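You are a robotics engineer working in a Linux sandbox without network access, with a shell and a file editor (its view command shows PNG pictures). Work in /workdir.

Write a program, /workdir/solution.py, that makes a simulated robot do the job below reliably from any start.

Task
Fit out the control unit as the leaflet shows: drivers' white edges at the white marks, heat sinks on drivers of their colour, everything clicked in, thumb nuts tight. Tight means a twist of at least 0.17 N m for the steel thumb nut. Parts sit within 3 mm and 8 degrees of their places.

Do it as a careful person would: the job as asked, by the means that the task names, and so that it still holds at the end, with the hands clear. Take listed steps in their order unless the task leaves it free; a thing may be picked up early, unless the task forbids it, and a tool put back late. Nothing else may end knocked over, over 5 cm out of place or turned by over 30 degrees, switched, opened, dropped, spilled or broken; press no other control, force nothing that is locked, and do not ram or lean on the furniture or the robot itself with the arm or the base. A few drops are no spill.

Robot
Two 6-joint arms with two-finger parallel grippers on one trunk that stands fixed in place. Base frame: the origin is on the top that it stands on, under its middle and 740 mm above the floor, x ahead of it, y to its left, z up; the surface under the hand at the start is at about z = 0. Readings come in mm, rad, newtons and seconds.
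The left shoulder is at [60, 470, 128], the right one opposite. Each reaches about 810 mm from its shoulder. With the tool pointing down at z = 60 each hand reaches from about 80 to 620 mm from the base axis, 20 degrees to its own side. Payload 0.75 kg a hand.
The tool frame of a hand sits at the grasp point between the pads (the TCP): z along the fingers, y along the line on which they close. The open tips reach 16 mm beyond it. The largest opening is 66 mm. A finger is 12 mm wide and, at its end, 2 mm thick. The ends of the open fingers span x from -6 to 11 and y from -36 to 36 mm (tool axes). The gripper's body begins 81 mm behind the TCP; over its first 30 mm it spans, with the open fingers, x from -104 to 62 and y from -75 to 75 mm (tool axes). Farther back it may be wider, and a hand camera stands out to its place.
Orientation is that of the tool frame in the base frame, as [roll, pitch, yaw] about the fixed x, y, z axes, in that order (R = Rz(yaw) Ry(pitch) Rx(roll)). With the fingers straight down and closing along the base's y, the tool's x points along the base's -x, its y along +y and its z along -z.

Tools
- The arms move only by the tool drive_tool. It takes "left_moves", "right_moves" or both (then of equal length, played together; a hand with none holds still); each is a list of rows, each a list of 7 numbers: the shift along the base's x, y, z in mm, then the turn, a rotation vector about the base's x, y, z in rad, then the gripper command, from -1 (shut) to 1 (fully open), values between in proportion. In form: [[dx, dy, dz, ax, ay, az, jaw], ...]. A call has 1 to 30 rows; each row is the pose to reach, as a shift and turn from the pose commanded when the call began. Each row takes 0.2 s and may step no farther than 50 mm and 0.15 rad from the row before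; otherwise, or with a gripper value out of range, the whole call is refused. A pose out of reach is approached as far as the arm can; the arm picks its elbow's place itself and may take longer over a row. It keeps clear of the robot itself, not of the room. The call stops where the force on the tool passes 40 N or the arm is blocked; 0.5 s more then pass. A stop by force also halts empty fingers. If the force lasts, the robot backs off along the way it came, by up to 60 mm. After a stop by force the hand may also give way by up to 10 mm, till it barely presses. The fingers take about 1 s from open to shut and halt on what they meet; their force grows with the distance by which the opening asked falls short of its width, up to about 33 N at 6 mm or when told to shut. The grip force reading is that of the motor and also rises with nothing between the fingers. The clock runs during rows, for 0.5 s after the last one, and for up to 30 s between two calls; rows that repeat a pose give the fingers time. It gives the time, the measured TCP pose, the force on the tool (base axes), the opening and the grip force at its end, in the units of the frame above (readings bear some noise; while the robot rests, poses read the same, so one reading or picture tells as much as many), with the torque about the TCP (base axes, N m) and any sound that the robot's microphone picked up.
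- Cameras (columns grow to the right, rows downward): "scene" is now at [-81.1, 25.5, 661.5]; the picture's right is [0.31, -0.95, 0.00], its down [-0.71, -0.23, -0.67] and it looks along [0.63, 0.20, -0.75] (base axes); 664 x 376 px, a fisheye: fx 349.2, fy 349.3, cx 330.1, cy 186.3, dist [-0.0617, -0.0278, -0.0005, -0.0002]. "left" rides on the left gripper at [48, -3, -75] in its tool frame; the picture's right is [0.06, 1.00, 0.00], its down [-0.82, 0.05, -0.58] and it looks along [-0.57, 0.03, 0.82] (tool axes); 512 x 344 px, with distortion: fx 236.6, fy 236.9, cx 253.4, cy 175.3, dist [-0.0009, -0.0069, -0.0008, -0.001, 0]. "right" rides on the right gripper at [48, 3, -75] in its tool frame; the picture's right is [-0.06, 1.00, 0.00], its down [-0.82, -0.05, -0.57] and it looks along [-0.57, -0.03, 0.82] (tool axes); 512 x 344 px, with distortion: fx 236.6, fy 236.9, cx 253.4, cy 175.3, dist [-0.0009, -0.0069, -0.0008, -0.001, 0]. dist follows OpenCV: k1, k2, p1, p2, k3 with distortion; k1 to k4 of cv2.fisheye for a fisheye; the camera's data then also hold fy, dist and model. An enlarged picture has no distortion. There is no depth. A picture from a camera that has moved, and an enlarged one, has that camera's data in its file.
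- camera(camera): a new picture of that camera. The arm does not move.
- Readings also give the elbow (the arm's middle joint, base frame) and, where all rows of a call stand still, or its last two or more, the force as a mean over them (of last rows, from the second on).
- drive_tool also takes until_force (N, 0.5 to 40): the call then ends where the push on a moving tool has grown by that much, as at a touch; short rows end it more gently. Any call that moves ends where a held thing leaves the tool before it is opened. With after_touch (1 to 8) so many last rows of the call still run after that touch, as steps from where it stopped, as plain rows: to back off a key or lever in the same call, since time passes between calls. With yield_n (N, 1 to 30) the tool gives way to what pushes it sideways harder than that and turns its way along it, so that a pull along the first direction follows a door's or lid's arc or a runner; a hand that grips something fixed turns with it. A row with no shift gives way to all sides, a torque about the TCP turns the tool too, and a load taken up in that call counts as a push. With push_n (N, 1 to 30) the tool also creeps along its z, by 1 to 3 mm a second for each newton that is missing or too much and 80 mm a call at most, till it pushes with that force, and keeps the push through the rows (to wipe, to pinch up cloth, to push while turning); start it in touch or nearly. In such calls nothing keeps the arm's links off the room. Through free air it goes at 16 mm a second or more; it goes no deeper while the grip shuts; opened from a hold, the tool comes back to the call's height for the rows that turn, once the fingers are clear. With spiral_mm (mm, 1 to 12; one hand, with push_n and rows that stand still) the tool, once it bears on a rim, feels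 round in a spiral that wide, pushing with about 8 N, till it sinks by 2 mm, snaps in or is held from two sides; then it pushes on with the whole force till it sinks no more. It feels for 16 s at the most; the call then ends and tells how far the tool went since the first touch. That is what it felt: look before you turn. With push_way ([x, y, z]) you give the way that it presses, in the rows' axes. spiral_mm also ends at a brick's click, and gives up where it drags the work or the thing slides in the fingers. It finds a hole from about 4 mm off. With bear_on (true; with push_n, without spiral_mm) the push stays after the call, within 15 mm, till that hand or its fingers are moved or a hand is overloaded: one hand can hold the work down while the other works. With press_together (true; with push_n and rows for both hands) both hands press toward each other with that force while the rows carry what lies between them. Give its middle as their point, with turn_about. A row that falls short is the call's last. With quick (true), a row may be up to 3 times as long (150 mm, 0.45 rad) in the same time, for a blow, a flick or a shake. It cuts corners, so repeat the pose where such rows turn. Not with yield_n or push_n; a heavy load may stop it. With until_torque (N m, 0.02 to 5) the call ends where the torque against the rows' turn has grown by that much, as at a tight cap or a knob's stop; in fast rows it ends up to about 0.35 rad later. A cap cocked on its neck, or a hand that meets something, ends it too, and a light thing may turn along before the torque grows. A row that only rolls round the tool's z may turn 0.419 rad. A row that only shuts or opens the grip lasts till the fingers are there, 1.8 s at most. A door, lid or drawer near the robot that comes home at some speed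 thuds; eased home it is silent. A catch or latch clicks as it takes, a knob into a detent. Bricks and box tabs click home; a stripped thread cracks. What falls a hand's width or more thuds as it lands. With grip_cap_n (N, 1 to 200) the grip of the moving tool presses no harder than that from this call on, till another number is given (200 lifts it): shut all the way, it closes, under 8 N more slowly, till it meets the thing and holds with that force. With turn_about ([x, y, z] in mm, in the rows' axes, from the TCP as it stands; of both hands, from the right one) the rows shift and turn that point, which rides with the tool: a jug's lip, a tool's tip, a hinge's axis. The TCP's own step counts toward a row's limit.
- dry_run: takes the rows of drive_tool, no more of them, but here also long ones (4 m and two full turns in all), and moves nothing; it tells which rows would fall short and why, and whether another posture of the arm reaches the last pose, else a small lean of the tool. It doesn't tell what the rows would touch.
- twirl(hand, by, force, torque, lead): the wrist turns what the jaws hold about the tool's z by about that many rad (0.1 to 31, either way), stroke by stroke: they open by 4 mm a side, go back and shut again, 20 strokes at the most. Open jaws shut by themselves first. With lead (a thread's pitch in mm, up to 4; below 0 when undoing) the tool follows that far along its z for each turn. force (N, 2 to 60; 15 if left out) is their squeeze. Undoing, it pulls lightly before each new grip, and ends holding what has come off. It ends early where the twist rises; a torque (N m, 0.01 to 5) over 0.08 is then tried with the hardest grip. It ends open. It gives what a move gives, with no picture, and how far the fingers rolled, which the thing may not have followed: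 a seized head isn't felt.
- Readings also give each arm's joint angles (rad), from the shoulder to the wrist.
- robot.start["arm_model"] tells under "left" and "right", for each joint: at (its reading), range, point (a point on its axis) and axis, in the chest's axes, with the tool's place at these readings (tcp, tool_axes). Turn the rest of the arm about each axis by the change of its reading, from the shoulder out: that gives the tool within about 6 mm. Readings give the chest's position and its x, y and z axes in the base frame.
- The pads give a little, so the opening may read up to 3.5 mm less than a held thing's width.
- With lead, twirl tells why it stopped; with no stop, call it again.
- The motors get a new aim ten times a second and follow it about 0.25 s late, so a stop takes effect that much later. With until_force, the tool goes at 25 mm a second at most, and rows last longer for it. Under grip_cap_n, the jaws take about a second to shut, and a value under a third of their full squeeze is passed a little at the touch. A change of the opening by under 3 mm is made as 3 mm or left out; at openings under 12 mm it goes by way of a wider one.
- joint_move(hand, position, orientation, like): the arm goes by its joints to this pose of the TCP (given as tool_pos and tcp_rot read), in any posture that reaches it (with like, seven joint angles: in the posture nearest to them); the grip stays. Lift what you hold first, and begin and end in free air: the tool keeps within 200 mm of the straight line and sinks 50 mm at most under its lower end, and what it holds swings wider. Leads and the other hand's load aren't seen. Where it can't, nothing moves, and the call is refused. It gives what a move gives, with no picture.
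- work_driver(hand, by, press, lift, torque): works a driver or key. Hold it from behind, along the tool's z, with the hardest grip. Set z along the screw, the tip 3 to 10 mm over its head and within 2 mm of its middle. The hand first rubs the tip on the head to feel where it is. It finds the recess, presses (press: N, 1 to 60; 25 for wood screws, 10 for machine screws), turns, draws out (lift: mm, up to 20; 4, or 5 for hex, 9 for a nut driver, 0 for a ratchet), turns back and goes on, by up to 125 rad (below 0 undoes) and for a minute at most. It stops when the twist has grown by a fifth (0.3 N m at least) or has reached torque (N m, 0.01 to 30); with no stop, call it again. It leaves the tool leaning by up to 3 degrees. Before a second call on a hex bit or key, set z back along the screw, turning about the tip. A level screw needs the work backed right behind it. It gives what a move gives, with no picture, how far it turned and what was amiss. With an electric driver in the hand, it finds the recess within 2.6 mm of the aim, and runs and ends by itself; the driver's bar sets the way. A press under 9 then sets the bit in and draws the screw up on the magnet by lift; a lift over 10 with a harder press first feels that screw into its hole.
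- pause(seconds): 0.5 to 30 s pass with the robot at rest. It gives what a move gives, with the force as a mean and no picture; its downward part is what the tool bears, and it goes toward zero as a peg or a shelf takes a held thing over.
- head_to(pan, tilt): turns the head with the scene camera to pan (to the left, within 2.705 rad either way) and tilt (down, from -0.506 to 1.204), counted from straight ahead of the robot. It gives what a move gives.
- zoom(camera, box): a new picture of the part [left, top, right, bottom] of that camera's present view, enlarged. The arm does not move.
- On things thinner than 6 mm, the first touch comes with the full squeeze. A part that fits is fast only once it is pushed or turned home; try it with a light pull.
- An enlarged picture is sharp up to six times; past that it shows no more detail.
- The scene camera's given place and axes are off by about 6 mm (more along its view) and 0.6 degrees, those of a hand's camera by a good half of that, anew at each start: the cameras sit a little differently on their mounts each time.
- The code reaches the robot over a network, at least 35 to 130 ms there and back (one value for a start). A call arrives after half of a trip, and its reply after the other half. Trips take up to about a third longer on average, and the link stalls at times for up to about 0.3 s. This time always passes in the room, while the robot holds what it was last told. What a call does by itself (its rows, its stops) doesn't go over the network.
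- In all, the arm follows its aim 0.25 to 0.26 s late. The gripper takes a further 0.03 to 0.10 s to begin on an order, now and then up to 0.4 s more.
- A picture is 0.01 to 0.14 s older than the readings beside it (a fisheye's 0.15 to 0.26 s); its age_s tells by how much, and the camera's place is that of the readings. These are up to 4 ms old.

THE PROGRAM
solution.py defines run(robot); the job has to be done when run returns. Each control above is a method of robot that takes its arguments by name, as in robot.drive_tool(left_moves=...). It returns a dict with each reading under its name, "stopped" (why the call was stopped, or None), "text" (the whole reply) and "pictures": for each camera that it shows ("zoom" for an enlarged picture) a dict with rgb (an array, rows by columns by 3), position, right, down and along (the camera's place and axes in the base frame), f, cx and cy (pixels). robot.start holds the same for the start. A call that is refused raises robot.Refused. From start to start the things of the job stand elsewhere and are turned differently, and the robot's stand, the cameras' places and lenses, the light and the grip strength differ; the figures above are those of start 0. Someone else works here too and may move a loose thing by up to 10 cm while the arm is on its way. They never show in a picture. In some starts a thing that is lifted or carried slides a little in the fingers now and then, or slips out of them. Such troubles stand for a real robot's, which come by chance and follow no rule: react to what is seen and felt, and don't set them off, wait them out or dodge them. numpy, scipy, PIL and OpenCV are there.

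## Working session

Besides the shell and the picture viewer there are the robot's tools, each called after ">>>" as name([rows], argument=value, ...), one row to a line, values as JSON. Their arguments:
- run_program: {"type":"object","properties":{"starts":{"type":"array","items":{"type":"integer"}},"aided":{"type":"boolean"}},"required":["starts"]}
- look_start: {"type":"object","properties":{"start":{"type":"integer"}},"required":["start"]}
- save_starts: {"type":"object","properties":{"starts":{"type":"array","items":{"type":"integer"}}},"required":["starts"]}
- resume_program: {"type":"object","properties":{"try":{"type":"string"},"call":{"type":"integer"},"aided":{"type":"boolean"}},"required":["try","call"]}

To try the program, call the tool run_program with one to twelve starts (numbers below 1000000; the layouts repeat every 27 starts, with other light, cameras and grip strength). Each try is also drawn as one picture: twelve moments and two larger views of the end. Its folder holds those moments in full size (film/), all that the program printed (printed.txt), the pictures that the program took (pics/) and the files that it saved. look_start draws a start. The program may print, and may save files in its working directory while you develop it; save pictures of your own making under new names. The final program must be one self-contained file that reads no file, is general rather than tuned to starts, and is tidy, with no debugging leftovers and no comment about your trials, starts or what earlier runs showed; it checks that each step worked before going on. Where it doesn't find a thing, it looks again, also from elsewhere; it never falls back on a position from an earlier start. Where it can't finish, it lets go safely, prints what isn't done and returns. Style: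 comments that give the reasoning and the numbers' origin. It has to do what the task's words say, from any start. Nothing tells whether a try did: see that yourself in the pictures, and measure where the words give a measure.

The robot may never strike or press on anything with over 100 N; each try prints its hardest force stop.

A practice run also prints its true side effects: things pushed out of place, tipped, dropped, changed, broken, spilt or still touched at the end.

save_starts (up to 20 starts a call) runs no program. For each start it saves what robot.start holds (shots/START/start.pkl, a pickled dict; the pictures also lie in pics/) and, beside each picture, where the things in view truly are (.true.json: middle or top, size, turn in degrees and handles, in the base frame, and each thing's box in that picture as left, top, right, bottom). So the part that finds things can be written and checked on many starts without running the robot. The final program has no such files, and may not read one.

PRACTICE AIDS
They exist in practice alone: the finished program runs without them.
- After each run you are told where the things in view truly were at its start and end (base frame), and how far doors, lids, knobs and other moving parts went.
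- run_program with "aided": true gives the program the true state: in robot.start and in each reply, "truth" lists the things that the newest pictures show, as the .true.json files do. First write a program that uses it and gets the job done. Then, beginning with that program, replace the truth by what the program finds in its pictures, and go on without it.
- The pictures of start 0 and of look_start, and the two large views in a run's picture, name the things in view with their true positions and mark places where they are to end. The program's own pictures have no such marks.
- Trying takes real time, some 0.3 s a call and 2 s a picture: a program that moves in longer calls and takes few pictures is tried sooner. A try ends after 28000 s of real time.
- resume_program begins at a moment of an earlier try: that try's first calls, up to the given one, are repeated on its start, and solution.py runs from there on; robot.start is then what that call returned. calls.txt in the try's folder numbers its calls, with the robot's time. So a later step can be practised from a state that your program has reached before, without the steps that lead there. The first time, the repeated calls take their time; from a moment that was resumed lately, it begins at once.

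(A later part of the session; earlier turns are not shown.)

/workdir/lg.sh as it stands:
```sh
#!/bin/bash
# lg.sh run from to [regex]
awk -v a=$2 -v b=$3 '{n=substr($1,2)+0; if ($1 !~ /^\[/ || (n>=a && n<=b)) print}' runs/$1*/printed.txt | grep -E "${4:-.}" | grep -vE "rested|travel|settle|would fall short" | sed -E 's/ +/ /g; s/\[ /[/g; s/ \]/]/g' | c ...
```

>>> run_program(starts=[0,1,2,4,6,7,8,9], aided=true)

```text
start 0: the program ran to its end; ended at 1869 s after 1075 calls; force stops 0; side effects: none; picture: runs/056_start0/film.png
truly, at the start (base frame, mm): control unit middle [387.0, 133.0, 47.0], turned -180.0 degrees; fan bridge middle [524.0, 370.0, 7.0], turned 135.0 degrees; red motor driver middle [123.0, 327.0, 7.0], turned -14.0 degrees; green motor driver middle [332.0, 444.0, 7.0], turned -4.0 degrees; blue motor driver middle [253.0, 218.0, 7.0], turned -4.0 degrees; purple motor driver middle [197.0, 268.0, 12.0], turned -91.0 degrees; green heat sink middle [329.0, 250.0, 7.0], turned -21.0 degrees; blue heat sink middle [406.0, 548.0, 7.0], turned 127.0 degrees; purple heat sink middle [400.0, 316.0, 7.0], turned 18.0 degrees; red blade fuse middle [366.0, 3.0, 3.0], turned 27.0 degrees; blue blade fuse middle [228.0, 109.0, 3.0], turned -115.0 degrees; yellow blade fuse middle [193.0, -185.0, 3.0], turned 131.0 degrees; relay middle [432.0, -81.0, 7.0], turned 127.0 degrees; green terminal block middle [301.0, 10.0, 6.0], turned -36.0 degrees; orange terminal block middle [204.0, 37.0, 6.0], turned -145.0 degrees; steel thumb nut middle [484.0, -8.0, 7.0], turned 156.0 degrees
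truly, at the end (base frame, mm): control unit middle [387.0, 136.0, 47.0], turned -179.0 degrees; fan bridge middle [387.0, 113.0, 82.0], turned -179.0 degrees; green motor driver middle [405.0, 114.0, 52.0], turned -179.0 degrees; blue motor driver middle [369.0, 113.0, 52.0], turned -179.0 degrees; green heat sink middle [405.0, 113.0, 65.0], turned 1.0 degrees; blue heat sink middle [369.0, 112.0, 65.0], turned -179.0 degrees; purple heat sink middle [333.0, 111.0, 65.0], turned 1.0 degrees; red blade fuse middle [456.0, 167.0, 55.0], turned 0.0 degrees; blue blade fuse middle [433.0, 167.0, 56.0], turned 1.0 degrees; yellow blade fuse middle [410.0, 167.0, 56.0], turned 1.0 degrees; relay middle [382.0, 166.0, 61.0], turned 0.0 degrees; green terminal block middle [350.0, 165.0, 57.0], turned 1.0 degrees; orange terminal block middle [321.0, 164.0, 57.0], turned 1.0 degrees; steel thumb nut middle [482.0, 116.0, 91.0], turned -80.0 degrees; steel thumb nut middle [292.0, 112.0, 91.0], turned 77.0 degrees; square fan middle [387.0, 113.0, 93.0], turned -88.0 degrees
  3.9   0.33 -0.54  0.36] [-6.9, -9.8, 1.7]
[1063]   height [ 0.64  1.31  3.89  0.3  -0.4   0.26] [-8.2, -14.4, 6.0]
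[1064] HEARD snap
[1064]   height [-0.45 -0.52 -0.01 -1.32 -1.34  0.45] [4.6, 10.5, 15.4]
[1064]   sounds ['snap']
[1067]       rested [ 0.46 -7.53 28.5   0.11 -6.82 -1.23] 25 [  0.01 -12.12  22.03   4.32 -20.24  -5.08]
[1068]   unit 0.78 498 [-0.63 -0.67  0.64  0.04 -0.04  0.06] z 0.32
[1068]   seated black fan 0.68 744 [ 0.79  0.36 -0.09 -0.03  0.34  0.32]
[1069] TRUE fan bridge [ 5.71 22.15 81.64] yaw 0 tilt 0
[1069] TRUE square fan [  6.71  21.16 100.64] yaw 90 tilt 1
[1069] CHECKPOINT black fan
[1070]       rested [ 1.8   0.39 -0.57 -0.01  2.19  0.8 ] 2 [0. 0. 0. 0. 0. 0.]
[1072]       rested [  1.47   3.04 -26.93  -0.91   4.04   6.31] 26 [  0.19 -14.53  41.79   4.18 -22.04  -5.35]
[1072]   travel right 1 26 30



                                                                                                                                                                                                                                                                                                                                                                                                                                                                                                                                                                                                                                                                                                                                                                                                                                                                                                                                                                                                                                                                                                                                                                                                                                                                                                                                                                                                                                                                                                                                                            
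REPORT 0:85 1:28 2:27 3:26 4:65! 5:25 6:30 7:26 8:62 9:59 10:58 11:53 12:50 13:60 14:32 15:121 16:145 17:34
[1075] END real 1713.34 cpu 97.67 sim 1869.2

start 1: the program ran to its end; ended at 3473 s after 2223 calls; force stops 0; side effects: none; picture: runs/056_start1/film.png
truly, at the start (base frame, mm): control unit middle [314.0, 46.0, 47.0], turned -174.0 degrees; fan bridge middle [384.0, 280.0, 7.0], turned -92.0 degrees; red motor driver middle [166.0, 261.0, 7.0], turned -22.0 degrees; green motor driver middle [180.0, 460.0, 7.0], turned 167.0 degrees; blue motor driver middle [147.0, 182.0, 7.0], turned -118.0 degrees; purple motor driver middle [97.0, 348.0, 7.0], turned 133.0 degrees; red heat sink middle [297.0, 353.0, 7.0], turned 80.0 degrees; green heat sink middle [240.0, 157.0, 7.0], turned -134.0 degrees; blue heat sink middle [221.0, 452.0, 7.0], turned 165.0 degrees; purple heat sink middle [308.0, 150.0, 7.0], turned -20.0 degrees; red blade fuse middle [366.0, -286.0, 3.0], turned 149.0 degrees; blue blade fuse middle [340.0, -93.0, 3.0], turned -143.0 degrees; yellow blade fuse middle [186.0, -63.0, 3.0], turned -167.0 degrees; relay middle [217.0, -302.0, 15.0], turned -95.0 degrees; green terminal block middle [127.0, -354.0, 6.0], turned -167.0 degrees; orange terminal block middle [152.0, -196.0, 6.0], turned 56.0 degrees
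truly, at the end (base frame, mm): control unit middle [311.0, 58.0, 47.0], turned -174.0 degrees; fan bridge middle [314.0, 36.0, 83.0], turned 5.0 degrees; red motor driver middle [367.0, 41.0, 52.0], turned -174.0 degrees; blue motor driver middle [295.0, 34.0, 52.0], turned -174.0 degrees; purple motor driver middle [259.0, 30.0, 52.0], turned -174.0 degrees; red heat sink middle [367.0, 39.0, 65.0], turned -175.0 degrees; green heat sink middle [331.0, 36.0, 65.0], turned 6.0 degrees; blue heat sink middle [295.0, 32.0, 65.0], turned -174.0 degrees; purple heat sink middle [259.0, 29.0, 65.0], turned 6.0 degrees; red blade fuse middle [377.0, 94.0, 55.0], turned 5.0 degrees; blue blade fuse middle [354.0, 92.0, 56.0], turned 4.0 degrees; yellow blade fuse middle [331.0, 90.0, 55.0], turned 5.0 degrees; relay middle [217.0, -302.0, 15.0], turned -95.0 degrees; green terminal block middle [272.0, 84.0, 57.0], turned 7.0 degrees; orange terminal block middle [243.0, 81.0, 57.0], turned 7.0 degrees; steel thumb nut middle [407.0, 45.0, 91.0], turned 90.0 degrees
8 -0.18 -0.26] [2.7, 5.2, 13.4]
[2211]     press 8 [5.6, 10.6, 17.6] [308.94  34.87  90.86]
[2212] HEARD snap
[2212]     press 13 [5.9, 15.2, 19.9] [309.33  34.73  90.2 ]
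[2212]   sounds ['snap']
[2215]       rested [ 0.27 -3.11  4.61 -2.65  0.08  1.44] 6 [ 1.93  2.06 -0.31 -3.4   1.19  0.09]
[2216]   unit 0.72 540 [-0.11 -0.48  0.46 -0.09 -0.05  0.07] z -0.33
[2216]   seated black fan 0.67 934 [-0.42  0.08  0.32 -0.69 -0.41  0.01]
[2217] TRUE fan bridge [-5.49 21.59 83.34] yaw 179 tilt 0
[2217] TRUE square fan [ -4.59  20.48 106.34] yaw -90 tilt 1
[2217] CHECKPOINT black fan
[2218]       rested [ 0.    0.03 -0.36 -0.    0.33 -0.  ] 12 [-0.16  0.02 -6.02 -0.01  3.89 -0.16]
[2220]       rested [  1.6    8.45 -20.87   0.93  12.46   4.73] 7 [ 1.69  0.68  1.28 -3.71  1.02  0.56]
[2220]   travel right 1 24 30



                                                                                                                                                                                                                                                                                                                                                                                                                                                                                                                                                                                                                                                                                                                                                                                                                                                                                                                                                                                                                                                                                                                                                                                                                                                                                                                                                                                                                                                                                                                                                            
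REPORT 0:27 1:38 2:34 3:166 4:37 5:33 6:103 7:31 8:61 9:64 10:58 11:456!!!! FAILED 12:145 13:61 14:32 15:303!! 16:458!!! FAILED 17:30
[2223] END real 2855.97 cpu 436.65 sim 3472.9

start 2: the program ran to its end; ended at 3011 s after 1696 calls; force stops 1, the hardest at 40 N; side effects: none; picture: runs/056_start2/film.png
truly, at the start (base frame, mm): control unit middle [371.0, 148.0, 47.0], turned -14.0 degrees; fan bridge middle [567.0, 499.0, 7.0], turned 53.0 degrees; red motor driver middle [64.0, 341.0, 7.0], turned 102.0 degrees; green motor driver middle [182.0, 536.0, 7.0], turned 114.0 degrees; blue motor driver middle [131.0, 299.0, 7.0], turned -99.0 degrees; purple motor driver middle [277.0, 460.0, 9.0], turned 99.0 degrees; red heat sink middle [455.0, 365.0, 7.0], turned 64.0 degrees; purple heat sink middle [410.0, 406.0, 7.0], turned 2.0 degrees; red blade fuse middle [143.0, 70.0, 3.0], turned 94.0 degrees; relay middle [171.0, -15.0, 7.0], turned -102.0 degrees; green terminal block middle [338.0, -137.0, 6.0], turned 61.0 degrees; orange terminal block middle [422.0, -36.0, 6.0], turned 44.0 degrees; steel thumb nut middle [384.0, -171.0, 7.0], turned 163.0 degrees; steel thumb nut middle [484.0, -243.0, 7.0], turned -21.0 degrees; square fan middle [123.0, -225.0, 8.0], turned -71.0 degrees; driver rack middle [260.0, 392.0, 6.0], turned -81.0 degrees
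truly, at the end (base frame, mm): control unit middle [361.0, 147.0, 47.0], turned -15.0 degrees; fan bridge middle [367.0, 168.0, 82.0], turned -15.0 degrees; green motor driver middle [182.0, 536.0, 7.0], turned 114.0 degrees; blue motor driver middle [384.0, 164.0, 52.0], turned -15.0 degrees; red heat sink middle [315.0, 184.0, 65.0], turned -15.0 degrees; purple heat sink middle [419.0, 156.0, 65.0], turned -15.0 degrees; relay middle [357.0, 116.0, 61.0], turned 166.0 degrees; green terminal block middle [388.0, 109.0, 57.0], turned 166.0 degrees; orange terminal block middle [416.0, 101.0, 57.0], turned 166.0 degrees; steel thumb nut middle [275.0, 193.0, 91.0], turned -69.0 degrees; steel thumb nut middle [458.0, 143.0, 91.0], turned 103.0 degrees; square fan middle [367.0, 168.0, 93.0], turned -15.0 degrees; driver rack middle [260.0, 392.0, 6.0], turned -81.0 degrees; fuse rack middle [269.0, -120.0, 7.0], turned -90.0 degrees
, 1.2, 0.8]
[1684]     press 8 [8.5, -5.7, 13.1] [359.67 168.97  92.8 ]
[1685]     press 13 [11.5, -4.6, 14.3] [359.63 169.2   92.54]
[1686] HEARD snap
[1686]     press 18 [15.1, -10.5, 19.4] [357.68 170.29  90.79]
[1686]   sounds ['snap']
[1689]       rested [-1.82 -6.01  6.89 -1.71 -6.25 -9.01] 4 [ 2.23 -0.74 -0.28 -0.7  -0.25  7.19]
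[1690]   unit 0.74 382 [-1.93  1.11 -0.27  0.06 -0.04  0.15] z -0.75
[1690]   seated black fan 0.69 856 [ 0.25  0.06  0.49 -0.08 -0.45 -0.23]
[1691] TRUE fan bridge [10.41 22.72 82.73] yaw 0 tilt 0
[1691] TRUE square fan [10.42 22.72 93.73] yaw 0 tilt 0
[1691] CHECKPOINT black fan
[1693]       rested [-0.04  5.02 -7.46 -5.25  5.89 -1.65] 5 [ 1.13 -2.36  1.86 -1.04 -2.06  0.88]
[1694]       rested [-16.46   1.4   -0.5    2.    -1.89 -17.49] 33 [0. 0. 0. 0. 0. 0.]
[1694]   travel left 1 16 30



                                                                                                                                                                                                                                                                                                                                                                                                                                                                                                                                                                                                                                                                                                                                                                                                                                                                                                                                                                                                                                                                                                                                                                                                                                                                                                                                                                                                                                                                                                                                                            
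REPORT 0:47 1:456!!! FAILED 2:105 3:115 4:31 6:32 7:28 8:57 9:64 10:101! 11:75 12:51 13:65 14:37 15:163 16:142 17:40
[1696] END real 2682.42 cpu 421.5 sim 3010.6

start 4: the program ran to its end; ended at 2421 s after 1539 calls; force stops 0; side effects: none; picture: runs/056_start4/film.png
truly, at the start (base frame, mm): control unit middle [359.0, 49.0, 47.0], turned -89.0 degrees; fan bridge middle [442.0, 309.0, 7.0], turned 73.0 degrees; red motor driver middle [239.0, 243.0, 11.0], turned 54.0 degrees; green motor driver middle [71.0, 272.0, 7.0], turned 160.0 degrees; blue motor driver middle [224.0, 102.0, 7.0], turned -70.0 degrees; purple motor driver middle [166.0, 344.0, 7.0], turned 41.0 degrees; red heat sink middle [348.0, 349.0, 7.0], turned 18.0 degrees; green heat sink middle [459.0, 82.0, 7.0], turned -143.0 degrees; blue heat sink middle [286.0, 411.0, 7.0], turned -99.0 degrees; purple heat sink middle [321.0, 271.0, 7.0], turned 148.0 degrees; red blade fuse middle [150.0, -112.0, 4.0], turned -3.0 degrees; blue blade fuse middle [308.0, -359.0, 3.0], turned 66.0 degrees; yellow blade fuse middle [384.0, -271.0, 3.0], turned -109.0 degrees; relay middle [208.0, -304.0, 7.0], turned -161.0 degrees; green terminal block middle [269.0, -215.0, 6.0], turned 166.0 degrees; orange terminal block middle [415.0, -106.0, 6.0], turned -107.0 degrees
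truly, at the end (base frame, mm): control unit middle [358.0, 49.0, 47.0], turned -89.0 degrees; fan bridge middle [380.0, 50.0, 83.0], turned 92.0 degrees; red motor driver middle [378.0, 104.0, 52.0], turned -88.0 degrees; green motor driver middle [379.0, 68.0, 52.0], turned -89.0 degrees; blue motor driver middle [380.0, 32.0, 52.0], turned -89.0 degrees; red heat sink middle [380.0, 104.0, 65.0], turned -88.0 degrees; green heat sink middle [381.0, 68.0, 65.0], turned 92.0 degrees; blue heat sink middle [382.0, 32.0, 65.0], turned -89.0 degrees; purple heat sink middle [383.0, -4.0, 65.0], turned -88.0 degrees; blue blade fuse middle [327.0, 96.0, 55.0], turned -88.0 degrees; yellow blade fuse middle [328.0, 73.0, 55.0], turned 92.0 degrees; relay middle [329.0, 45.0, 61.0], turned 92.0 degrees; green terminal block middle [329.0, 13.0, 57.0], turned 92.0 degrees; orange terminal block middle [330.0, -16.0, 57.0], turned 92.0 degrees; steel thumb nut middle [377.0, 145.0, 91.0], turned -100.0 degrees; steel thumb nut middle [433.0, -295.0, 7.0], turned 154.0 degrees
4, 7.7, 13.8]
[1527]   height [ 0.56 -0.43  3.09 -1.    0.49 -0.07] [0.4, -1.3, 9.6]
[1528] HEARD snap
[1528]   height [-0.11 -0.41  1.61 -0.64  1.45  0.11] [9.3, 15.7, 16.6]
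[1528]   sounds ['snap']
[1531]       rested [ -0.75  17.34 -30.48  -0.04  16.36   3.32] 30 [ 0.03  1.66 -5.17 -0.75  2.21 -0.08]
[1532]   unit 0.51 514 [ 0.23  0.7  -0.15  0.09  0.04 -0.22] z -0.08
[1532]   seated black fan 0.71 744 [-0.35 -0.06 -0.04  0.81 -0.01  0.22]
[1533] TRUE fan bridge [ 2.4  25.02 83.08] yaw -179 tilt 0
[1533] TRUE square fan [ 1.38 25.05 98.08] yaw 1 tilt 3
[1533] CHECKPOINT black fan
[1534]       rested [ 0.    1.34 -1.37 -0.    2.03  0.  ] 7 [-0.    0.49 -0.94 -0.    0.79  2.5 ]
[1536]       rested [ -0.03  10.5  -21.52   1.05  13.83   2.55] 31 [ -0.26  13.53 -27.69  -0.74  13.12   1.21]
[1536]   travel right 1 24 30



                                                                                                                                                                                                                                                                                                                                                                                                                                                                                                                                                                                                                                                                                                                                                                                                                                                                                                                                                                                                                                                                                                                                                                                                                                                                                                                                                                                                                                                                                                                                                            
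REPORT 0:45 1:103 2:32 3:106 4:34 5:29 6:30 7:25 8:91 9:57 10:56 11:76 12:56 13:55 14:29 15:147! 16:456!!!! FAILED 17:26
[1539] END real 2052.69 cpu 231.29 sim 2421.2

start 6: the program ran to its end; ended at 2147 s after 1534 calls; force stops 0; side effects: none; picture: runs/056_start6/film.png
truly, at the start (base frame, mm): control unit middle [284.0, 132.0, 47.0], turned 47.0 degrees; fan bridge middle [489.0, 511.0, 7.0], turned 26.0 degrees; red motor driver middle [202.0, 360.0, 12.0], turned -84.0 degrees; green motor driver middle [195.0, 569.0, 7.0], turned -124.0 degrees; blue motor driver middle [200.0, 285.0, 8.0], turned 64.0 degrees; purple motor driver middle [197.0, 407.0, 12.0], turned -84.0 degrees; red heat sink middle [278.0, 459.0, 7.0], turned 171.0 degrees; green heat sink middle [291.0, 284.0, 7.0], turned 176.0 degrees; blue heat sink middle [339.0, 516.0, 7.0], turned -103.0 degrees; purple heat sink middle [360.0, 286.0, 7.0], turned -179.0 degrees; red blade fuse middle [426.0, -37.0, 3.0], turned 167.0 degrees; blue blade fuse middle [403.0, -185.0, 3.0], turned -4.0 degrees; yellow blade fuse middle [441.0, 121.0, 3.0], turned -68.0 degrees; relay middle [422.0, -97.0, 7.0], turned 121.0 degrees; green terminal block middle [80.0, -222.0, 6.0], turned 28.0 degrees; orange terminal block middle [334.0, -163.0, 6.0], turned 7.0 degrees
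truly, at the end (base frame, mm): control unit middle [291.0, 122.0, 47.0], turned 56.0 degrees; fan bridge middle [274.0, 135.0, 82.0], turned -124.0 degrees; red motor driver middle [243.0, 89.0, 52.0], turned 56.0 degrees; green motor driver middle [263.0, 119.0, 52.0], turned 56.0 degrees; blue motor driver middle [283.0, 149.0, 52.0], turned 56.0 degrees; purple motor driver middle [304.0, 179.0, 52.0], turned 56.0 degrees; red heat sink middle [242.0, 90.0, 65.0], turned 55.0 degrees; green heat sink middle [262.0, 120.0, 65.0], turned -124.0 degrees; blue heat sink middle [282.0, 150.0, 65.0], turned 57.0 degrees; purple heat sink middle [302.0, 180.0, 65.0], turned 56.0 degrees; red blade fuse middle [278.0, 47.0, 56.0], turned -125.0 degrees; blue blade fuse middle [290.0, 66.0, 55.0], turned -125.0 degrees; yellow blade fuse middle [303.0, 85.0, 56.0], turned 57.0 degrees; relay middle [319.0, 108.0, 61.0], turned -125.0 degrees; green terminal block middle [336.0, 135.0, 57.0], turned -123.0 degrees; orange terminal block middle [353.0, 159.0, 57.0], turned -124.0 degrees
19] [-4.4, 7.0, 5.4]
[1521]     press 8 [-0.9, 3.2, 10.7] [282.01 136.7   92.53]
[1522]     press 13 [4.2, -1.5, 10.4] [281.95 136.65  92.47]
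[1523]     press 18 [5.5, -2.1, 16.0] [281.92 136.7   92.39]
[1524] HEARD snap
[1524]     press 22 [11.2, -13.3, 23.8] [282.09 136.87  91.03]
[1524]   sounds ['snap']
[1527]       rested [-4.49 -0.32  5.51  5.6  -2.74 -8.4 ] 4 [-0.33 -1.19 -0.85  1.02  1.37  0.86]
[1528]   unit 0.7 544 [-0.54 -0.8   0.11 -0.07 -0.03  0.07] z -0.15
[1528]   seated black fan 0.7 934 [ 0.76 -0.28  0.38 -1.64 -0.03  0.11]
[1529] TRUE fan bridge [-5.59 27.21 82.17] yaw 180 tilt 0
[1529] CHECKPOINT black fan
[1531]       rested [ 3.67  0.51  3.23 -2.15 -4.62  4.56] 5 [-2.12 -0.98  1.01  2.72  0.21 -3.4 ]
[1532]       rested [-1.39 -0.33  0.24  0.04  0.06 -2.39] 7 [0. 0. 0. 0. 0. 0.]
[1532]   travel left 1 18 30



                                                                                                                                                                                                                                                                                                                                                                                                                                                                                                                                                                                                                                                                                                                                                                                                                                                                                                                                                                                                                                                                                                                                                                                                                                                                                                                                                                                                                                                                                                                                                            
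REPORT 0:109 1:189 2:26 3:159 4:40 5:35 6:47 7:41 8:68 9:69 10:59 11:89 12:49 13:56 14:41 15:159 16:182 17:31
[1534] END real 2042.97 cpu 106.97 sim 2147.2

start 7: the program ran to its end; ended at 2389 s after 1692 calls; force stops 1, the hardest at 40 N; side effects: none; picture: runs/056_start7/film.png
truly, at the start (base frame, mm): control unit middle [357.0, 108.0, 47.0], turned -95.0 degrees; fan bridge middle [518.0, 441.0, 7.0], turned 41.0 degrees; red motor driver middle [283.0, 318.0, 12.0], turned -94.0 degrees; green motor driver middle [381.0, 435.0, 7.0], turned -114.0 degrees; blue motor driver middle [256.0, 250.0, 8.0], turned -115.0 degrees; purple motor driver middle [217.0, 335.0, 7.0], turned 174.0 degrees; red heat sink middle [425.0, 289.0, 7.0], turned -77.0 degrees; green heat sink middle [383.0, 266.0, 7.0], turned -112.0 degrees; blue heat sink middle [303.0, 495.0, 7.0], turned -73.0 degrees; purple heat sink middle [395.0, 342.0, 7.0], turned 120.0 degrees; red blade fuse middle [449.0, -42.0, 3.0], turned -86.0 degrees; blue blade fuse middle [461.0, 15.0, 3.0], turned 157.0 degrees; relay middle [362.0, -38.0, 7.0], turned -105.0 degrees; green terminal block middle [160.0, -340.0, 6.0], turned -48.0 degrees; orange terminal block middle [130.0, -121.0, 6.0], turned 175.0 degrees; steel thumb nut middle [354.0, -235.0, 7.0], turned -108.0 degrees
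truly, at the end (base frame, mm): control unit middle [354.0, 109.0, 47.0], turned -94.0 degrees; fan bridge middle [376.0, 107.0, 82.0], turned -94.0 degrees; green motor driver middle [377.0, 125.0, 52.0], turned -94.0 degrees; red heat sink middle [381.0, 161.0, 65.0], turned 86.0 degrees; green heat sink middle [378.0, 125.0, 65.0], turned 86.0 degrees; blue heat sink middle [376.0, 89.0, 65.0], turned -94.0 degrees; purple heat sink middle [395.0, 342.0, 7.0], turned 120.0 degrees; red blade fuse middle [329.0, 181.0, 55.0], turned -96.0 degrees; blue blade fuse middle [327.0, 158.0, 55.0], turned 84.0 degrees; yellow blade fuse middle [326.0, 135.0, 55.0], turned 85.0 degrees; relay middle [323.0, 107.0, 61.0], turned -94.0 degrees; green terminal block middle [321.0, 75.0, 57.0], turned -95.0 degrees; orange terminal block middle [319.0, 46.0, 57.0], turned -95.0 degrees; steel thumb nut middle [368.0, 12.0, 91.0], turned -18.0 degrees; steel thumb nut middle [383.0, 202.0, 91.0], turned 112.0 degrees; square fan middle [376.0, 107.0, 93.0], turned -4.0 degrees
eight [ 0.   -0.67  1.9   0.07 -0.03  0.69] [-7.3, -12.3, 2.5]
[1679]   height [ 0.   -0.67  1.9   0.07 -0.03  0.69] [-7.3, -12.3, 2.5]
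[1680]     press 8 [-6.5, -3.9, 9.0] [376.62 102.2   90.85]
[1681] HEARD snap
[1681]     press 13 [4.8, 15.3, 14.5] [376.65 101.76  89.48]
[1681]   sounds ['snap']
[1684]       rested [ 2.1  -0.21 -0.41 -7.66  0.54  6.15] 38 [ 1.22 -1.82 -0.11 -4.17  0.68  8.71]
[1685]   unit 0.59 432 [-0.74  0.17  0.31  0.    0.13  0.12] z -0.15
[1685]   seated black fan 0.68 826 [0.13 0.43 0.17 0.08 0.77 0.34]
[1686] TRUE fan bridge [-5.62 21.4  82.14] yaw 1 tilt 0
[1686] CHECKPOINT black fan
[1687]       rested [-0.   -0.29 -0.11  0.    0.4   6.  ] 2 [0. 0. 0. 0. 0. 0.]
[1689]       rested [-0.04  1.16  0.54  5.97 -0.47 -7.32] 39 [ 2.   -1.86 -0.27 -8.6   0.87 11.55]
[1689]   travel right 1 27 30



                                                                                                                                                                                                                                                                                                                                                                                                                                                                                                                                                                                                                                                                                                                                                                                                                                                                                                                                                                                                                                                                                                                                                                                                                                                                                                                                                                                                                                                                                                                                                            
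REPORT 0:27 1:29 2:28 3:370!!!!!!!!!! FAILED 4:37 5:35 6:28 8:66 9:78 10:88! 11:72 12:373 13:61 14:33 15:128 16:127 17:26
[1692] END real 2132.18 cpu 219.42 sim 2388.7

start 8: the program ran to its end; ended at 3225 s after 1746 calls; force stops 2, the hardest at 45 N; side effects: none; picture: runs/056_start8/film.png
truly, at the start (base frame, mm): control unit middle [269.0, 150.0, 47.0], turned -90.0 degrees; fan bridge middle [432.0, 444.0, 7.0], turned -60.0 degrees; red motor driver middle [27.0, 269.0, 7.0], turned 147.0 degrees; blue motor driver middle [241.0, 362.0, 10.0], turned -28.0 degrees; purple motor driver middle [194.0, 433.0, 9.0], turned 101.0 degrees; red heat sink middle [333.0, 461.0, 7.0], turned 90.0 degrees; green heat sink middle [316.0, 351.0, 7.0], turned -105.0 degrees; blue heat sink middle [310.0, 546.0, 7.0], turned 95.0 degrees; purple heat sink middle [265.0, 317.0, 7.0], turned -109.0 degrees; red blade fuse middle [164.0, 179.0, 3.0], turned -4.0 degrees; yellow blade fuse middle [329.0, -84.0, 3.0], turned -172.0 degrees; relay middle [58.0, -258.0, 7.0], turned 162.0 degrees; green terminal block middle [303.0, -175.0, 6.0], turned -180.0 degrees; orange terminal block middle [408.0, 126.0, 6.0], turned 132.0 degrees; steel thumb nut middle [330.0, -36.0, 7.0], turned 72.0 degrees; steel thumb nut middle [268.0, -278.0, 7.0], turned 172.0 degrees
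truly, at the end (base frame, mm): control unit middle [261.0, 149.0, 47.0], turned -89.0 degrees; fan bridge middle [283.0, 150.0, 82.0], turned -89.0 degrees; blue motor driver middle [283.0, 132.0, 52.0], turned -88.0 degrees; red heat sink middle [283.0, 204.0, 65.0], turned 91.0 degrees; green heat sink middle [316.0, 351.0, 7.0], turned -105.0 degrees; blue heat sink middle [285.0, 132.0, 65.0], turned -89.0 degrees; purple heat sink middle [286.0, 96.0, 65.0], turned -89.0 degrees; yellow blade fuse middle [230.0, 173.0, 55.0], turned -88.0 degrees; relay middle [231.0, 145.0, 61.0], turned -89.0 degrees; green terminal block middle [232.0, 113.0, 57.0], turned 91.0 degrees; orange terminal block middle [232.0, 84.0, 57.0], turned 91.0 degrees; steel thumb nut middle [280.0, 245.0, 91.0], turned 14.0 degrees; steel thumb nut middle [285.0, 55.0, 91.0], turned 27.0 degrees; square fan middle [283.0, 150.0, 93.0], turned -89.0 degrees; driver rack middle [219.0, 415.0, 6.0], turned -90.0 degrees; kit carton middle [654.0, -410.0, 35.0], turned -96.0 degrees
 -0.19  1.12 -0.24  0.24  0.42] [-4.6, 3.7, 6.6]
[1735]     press 8 [1.1, -1.4, 12.5] [284.73 136.39  92.11]
[1736] HEARD snap
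[1736]     press 13 [1.7, -5.1, 20.5] [285.12 136.39  91.11]
[1736]   sounds ['snap']
[1739]       rested [  0.47   4.21   3.76   2.41 -11.07   1.05] 4 [-0.18 -2.15  2.    1.23 -1.49  0.65]
[1740]   unit 0.52 518 [ 0.2  -0.52 -0.03 -0.12 -0.    0.11] z -0.21
[1740]   seated black fan 0.71 934 [ 0.13  0.48  0.48  0.96 -0.9   0.29]
[1741] TRUE fan bridge [-14.    20.76  82.23] yaw 0 tilt 0
[1741] TRUE square fan [-13.99  20.76  93.23] yaw 0 tilt 0
[1741] CHECKPOINT black fan
[1743]       rested [ 2.28 -3.14 -3.88  0.19  5.12  8.31] 5 [ 0.   -0.35  2.63  1.65 -5.67  0.8 ]
[1744]       rested [-17.82  -0.59   0.93   6.99  -0.31  -7.82] 35 [0. 0. 0. 0. 0. 0.]
[1744]   travel left 1 17 30



                                                                                                                                                                                                                                                                                                                                                                                                                                                                                                                                                                                                                                                                                                                                                                                                                                                                                                                                                                                                                                                                                                                                                                                                                                                                                                                                                                                                                                                                                                                                                            
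REPORT 0:68 1:456!! FAILED 2:48 3:78 4:31 6:32 7:24 8:89 9:231!!!!!!!!!! FAILED 10:62 11:118 12:59 13:59 14:40 15:101 16:135 17:30
[1746] END real 2901.28 cpu 608.53 sim 3224.4

start 9: the program ran to its end; ended at 2085 s after 1210 calls; force stops 0; side effects: none; picture: runs/056_start9/film.png
truly, at the start (base frame, mm): control unit middle [311.0, 29.0, 47.0], turned -98.0 degrees; fan bridge middle [442.0, 291.0, 7.0], turned 82.0 degrees; red motor driver middle [216.0, 221.0, 7.0], turned 86.0 degrees; green motor driver middle [190.0, 398.0, 7.0], turned -17.0 degrees; blue motor driver middle [305.0, 180.0, 7.0], turned -61.0 degrees; purple motor driver middle [297.0, 291.0, 8.0], turned -36.0 degrees; red heat sink middle [350.0, 328.0, 7.0], turned -110.0 degrees; green heat sink middle [443.0, 99.0, 7.0], turned -98.0 degrees; blue heat sink middle [343.0, 474.0, 7.0], turned 67.0 degrees; purple heat sink middle [367.0, 178.0, 7.0], turned -107.0 degrees; red blade fuse middle [495.0, 109.0, 3.0], turned 169.0 degrees; yellow blade fuse middle [143.0, 17.0, 3.0], turned 27.0 degrees; relay middle [488.0, -66.0, 7.0], turned 22.0 degrees; green terminal block middle [158.0, -77.0, 6.0], turned 132.0 degrees; orange terminal block middle [415.0, -139.0, 6.0], turned 34.0 degrees; steel thumb nut middle [326.0, -160.0, 7.0], turned -115.0 degrees
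truly, at the end (base frame, mm): control unit middle [308.0, 30.0, 47.0], turned -97.0 degrees; fan bridge middle [330.0, 27.0, 82.0], turned 83.0 degrees; green motor driver middle [332.0, 45.0, 52.0], turned -96.0 degrees; blue motor driver middle [327.0, 10.0, 52.0], turned -97.0 degrees; purple motor driver middle [323.0, -26.0, 52.0], turned -97.0 degrees; red heat sink middle [338.0, 81.0, 65.0], turned -97.0 degrees; green heat sink middle [333.0, 45.0, 65.0], turned -97.0 degrees; blue heat sink middle [329.0, 9.0, 65.0], turned -97.0 degrees; purple heat sink middle [324.0, -26.0, 65.0], turned -98.0 degrees; yellow blade fuse middle [281.0, 58.0, 55.0], turned 84.0 degrees; relay middle [277.0, 30.0, 61.0], turned -96.0 degrees; green terminal block middle [273.0, -2.0, 57.0], turned 83.0 degrees; orange terminal block middle [270.0, -31.0, 57.0], turned -98.0 degrees; steel thumb nut middle [342.0, 122.0, 91.0], turned 61.0 degrees; steel thumb nut middle [318.0, -67.0, 91.0], turned -41.0 degrees; square fan middle [330.0, 27.0, 93.0], turned 83.0 degrees
 -0.05 -0.    0.2  -0.01  0.16] 14.73
[1197]   height [-0.39  0.61  2.5   0.21  0.02  0.15] [-7.2, -13.6, 5.9]
[1198]   height [-0.4   0.67  2.58  0.12 -0.2   0.04] [-11.7, -20.2, 6.0]
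[1199] HEARD snap
[1199]   height [ 0.06  0.58  0.13  0.08 -0.61  0.03] [-7.8, -14.0, 6.8]
[1199]   sounds ['snap']
[1202]       rested [-0.87  5.78 -9.5   0.84 10.66  0.13] 4 [ 0.45  0.56 -1.17  0.11  1.09  0.45]
[1203]   unit 0.62 521 [ 0.41  0.24  0.15  0.02 -0.07  0.09] z -0.37
[1203]   seated black fan 0.76 906 [-0.17  0.21  0.33  0.44 -0.33 -0.07]
[1204] TRUE fan bridge [ 8.1  23.44 82.35] yaw 180 tilt 0
[1204] CHECKPOINT black fan
[1205]       rested [ 1.71 -0.01  0.01  0.    0.    1.71] 2 [0. 0. 0. 0. 0. 0.]
[1207]       rested [  0.08  13.51 -13.53  -0.18  15.63   1.46] 5 [ 0.07  2.15 -3.73  0.34  5.06  0.38]
[1207]   travel right 1 23 30



                                                                                                                                                                                                                                                                                                                                                                                                                                                                                                                                                                                                                                                                                                                                                                                                                                                                                                                                                                                                                                                                                                                                                                                                                                                                                                                                                                                                                                                                                                                                                            
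REPORT 0:31 1:62 2:29 3:36 4:34 5:30 6:31 7:38 8:92 9:112 10:73 11:109 12:49 13:59 14:44 15:163! 16:96 17:35
[1210] END real 1833.22 cpu 104.82 sim 2084.6
```

```bash
cd /workdir; for s in 0 1 2 4 6 7 8 9; do echo "== $s"; W=130 ./lg.sh 056_start$s 0 3000 '^\[' | grep -E "TROUBLE|FAILED|STOPPED.*force" | uniq -f1 -c | head -16; done
```

```text
== 0
      1 [253] TROUBLE the red sink is not where it was
== 1
      1 [800] TROUBLE the white relay is not where it was
      1 [1036] TROUBLE the white relay is nowhere to be seen
      2 [1122] TROUBLE the white relay is not where it was
      1 [1183] FAILED white relay dev limit
      1 [1506] TROUBLE the steel nut is not on its stud
      1 [1704] TROUBLE stopped in row 1 (left hand): the held thing left the tool; the commanded pose is now the measured one
      1 [1807] TROUBLE the steel nut is not on its stud
      1 [1813] TROUBLE the right arm has fallen short
      1 [2060] TROUBLE the steel nut is nowhere to be seen
      1 [2180] FAILED steel nut dev limit
== 2
      3 [188] TROUBLE the green driver is not where it was
      1 [580] FAILED green driver dev limit
      1 [671] STOPPED drive_tool stopped in row 3 (left hand): the force on the tool passed its limit at 40 N (the readings are from after
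      1 [1045] TROUBLE the left hand does not see the yellow fuse
== 4
      5 [910] TROUBLE the steel nut is not where it was
      1 [1502] FAILED steel nut dev limit
== 6
== 7
      1 [289] TROUBLE the purple driver has slipped out of the left hand
      4 [329] TROUBLE the purple driver is not where it was
      1 [444] TROUBLE the purple driver looks different from each side
      4 [453] TROUBLE the purple driver is not where it was
      1 [529] FAILED purple driver the purple driver is not where it was
      1 [792] TROUBLE the fingers do not get round the yellow fuse
      1 [932] STOPPED drive_tool stopped in row 3 (left hand): the force on the tool passed its limit at 40 N (the readings are from after
== 8
      1 [128] STOPPED drive_tool stopped in row 3 (left hand): the force on the tool passed its limit at 40 N (the readings are from after
      2 [321] TROUBLE the green driver is not where it was
      1 [599] FAILED green driver dev limit
      1 [711] STOPPED drive_tool stopped in row 3 (left hand): the force on the tool passed its limit at 45 N (the readings are from after
     10 [915] TROUBLE the blue fuse is not where it was
      1 [1131] FAILED blue fuse the blue fuse is not where it was
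== 9
      1 [966] TROUBLE the steel nut has slid in the fingers
```

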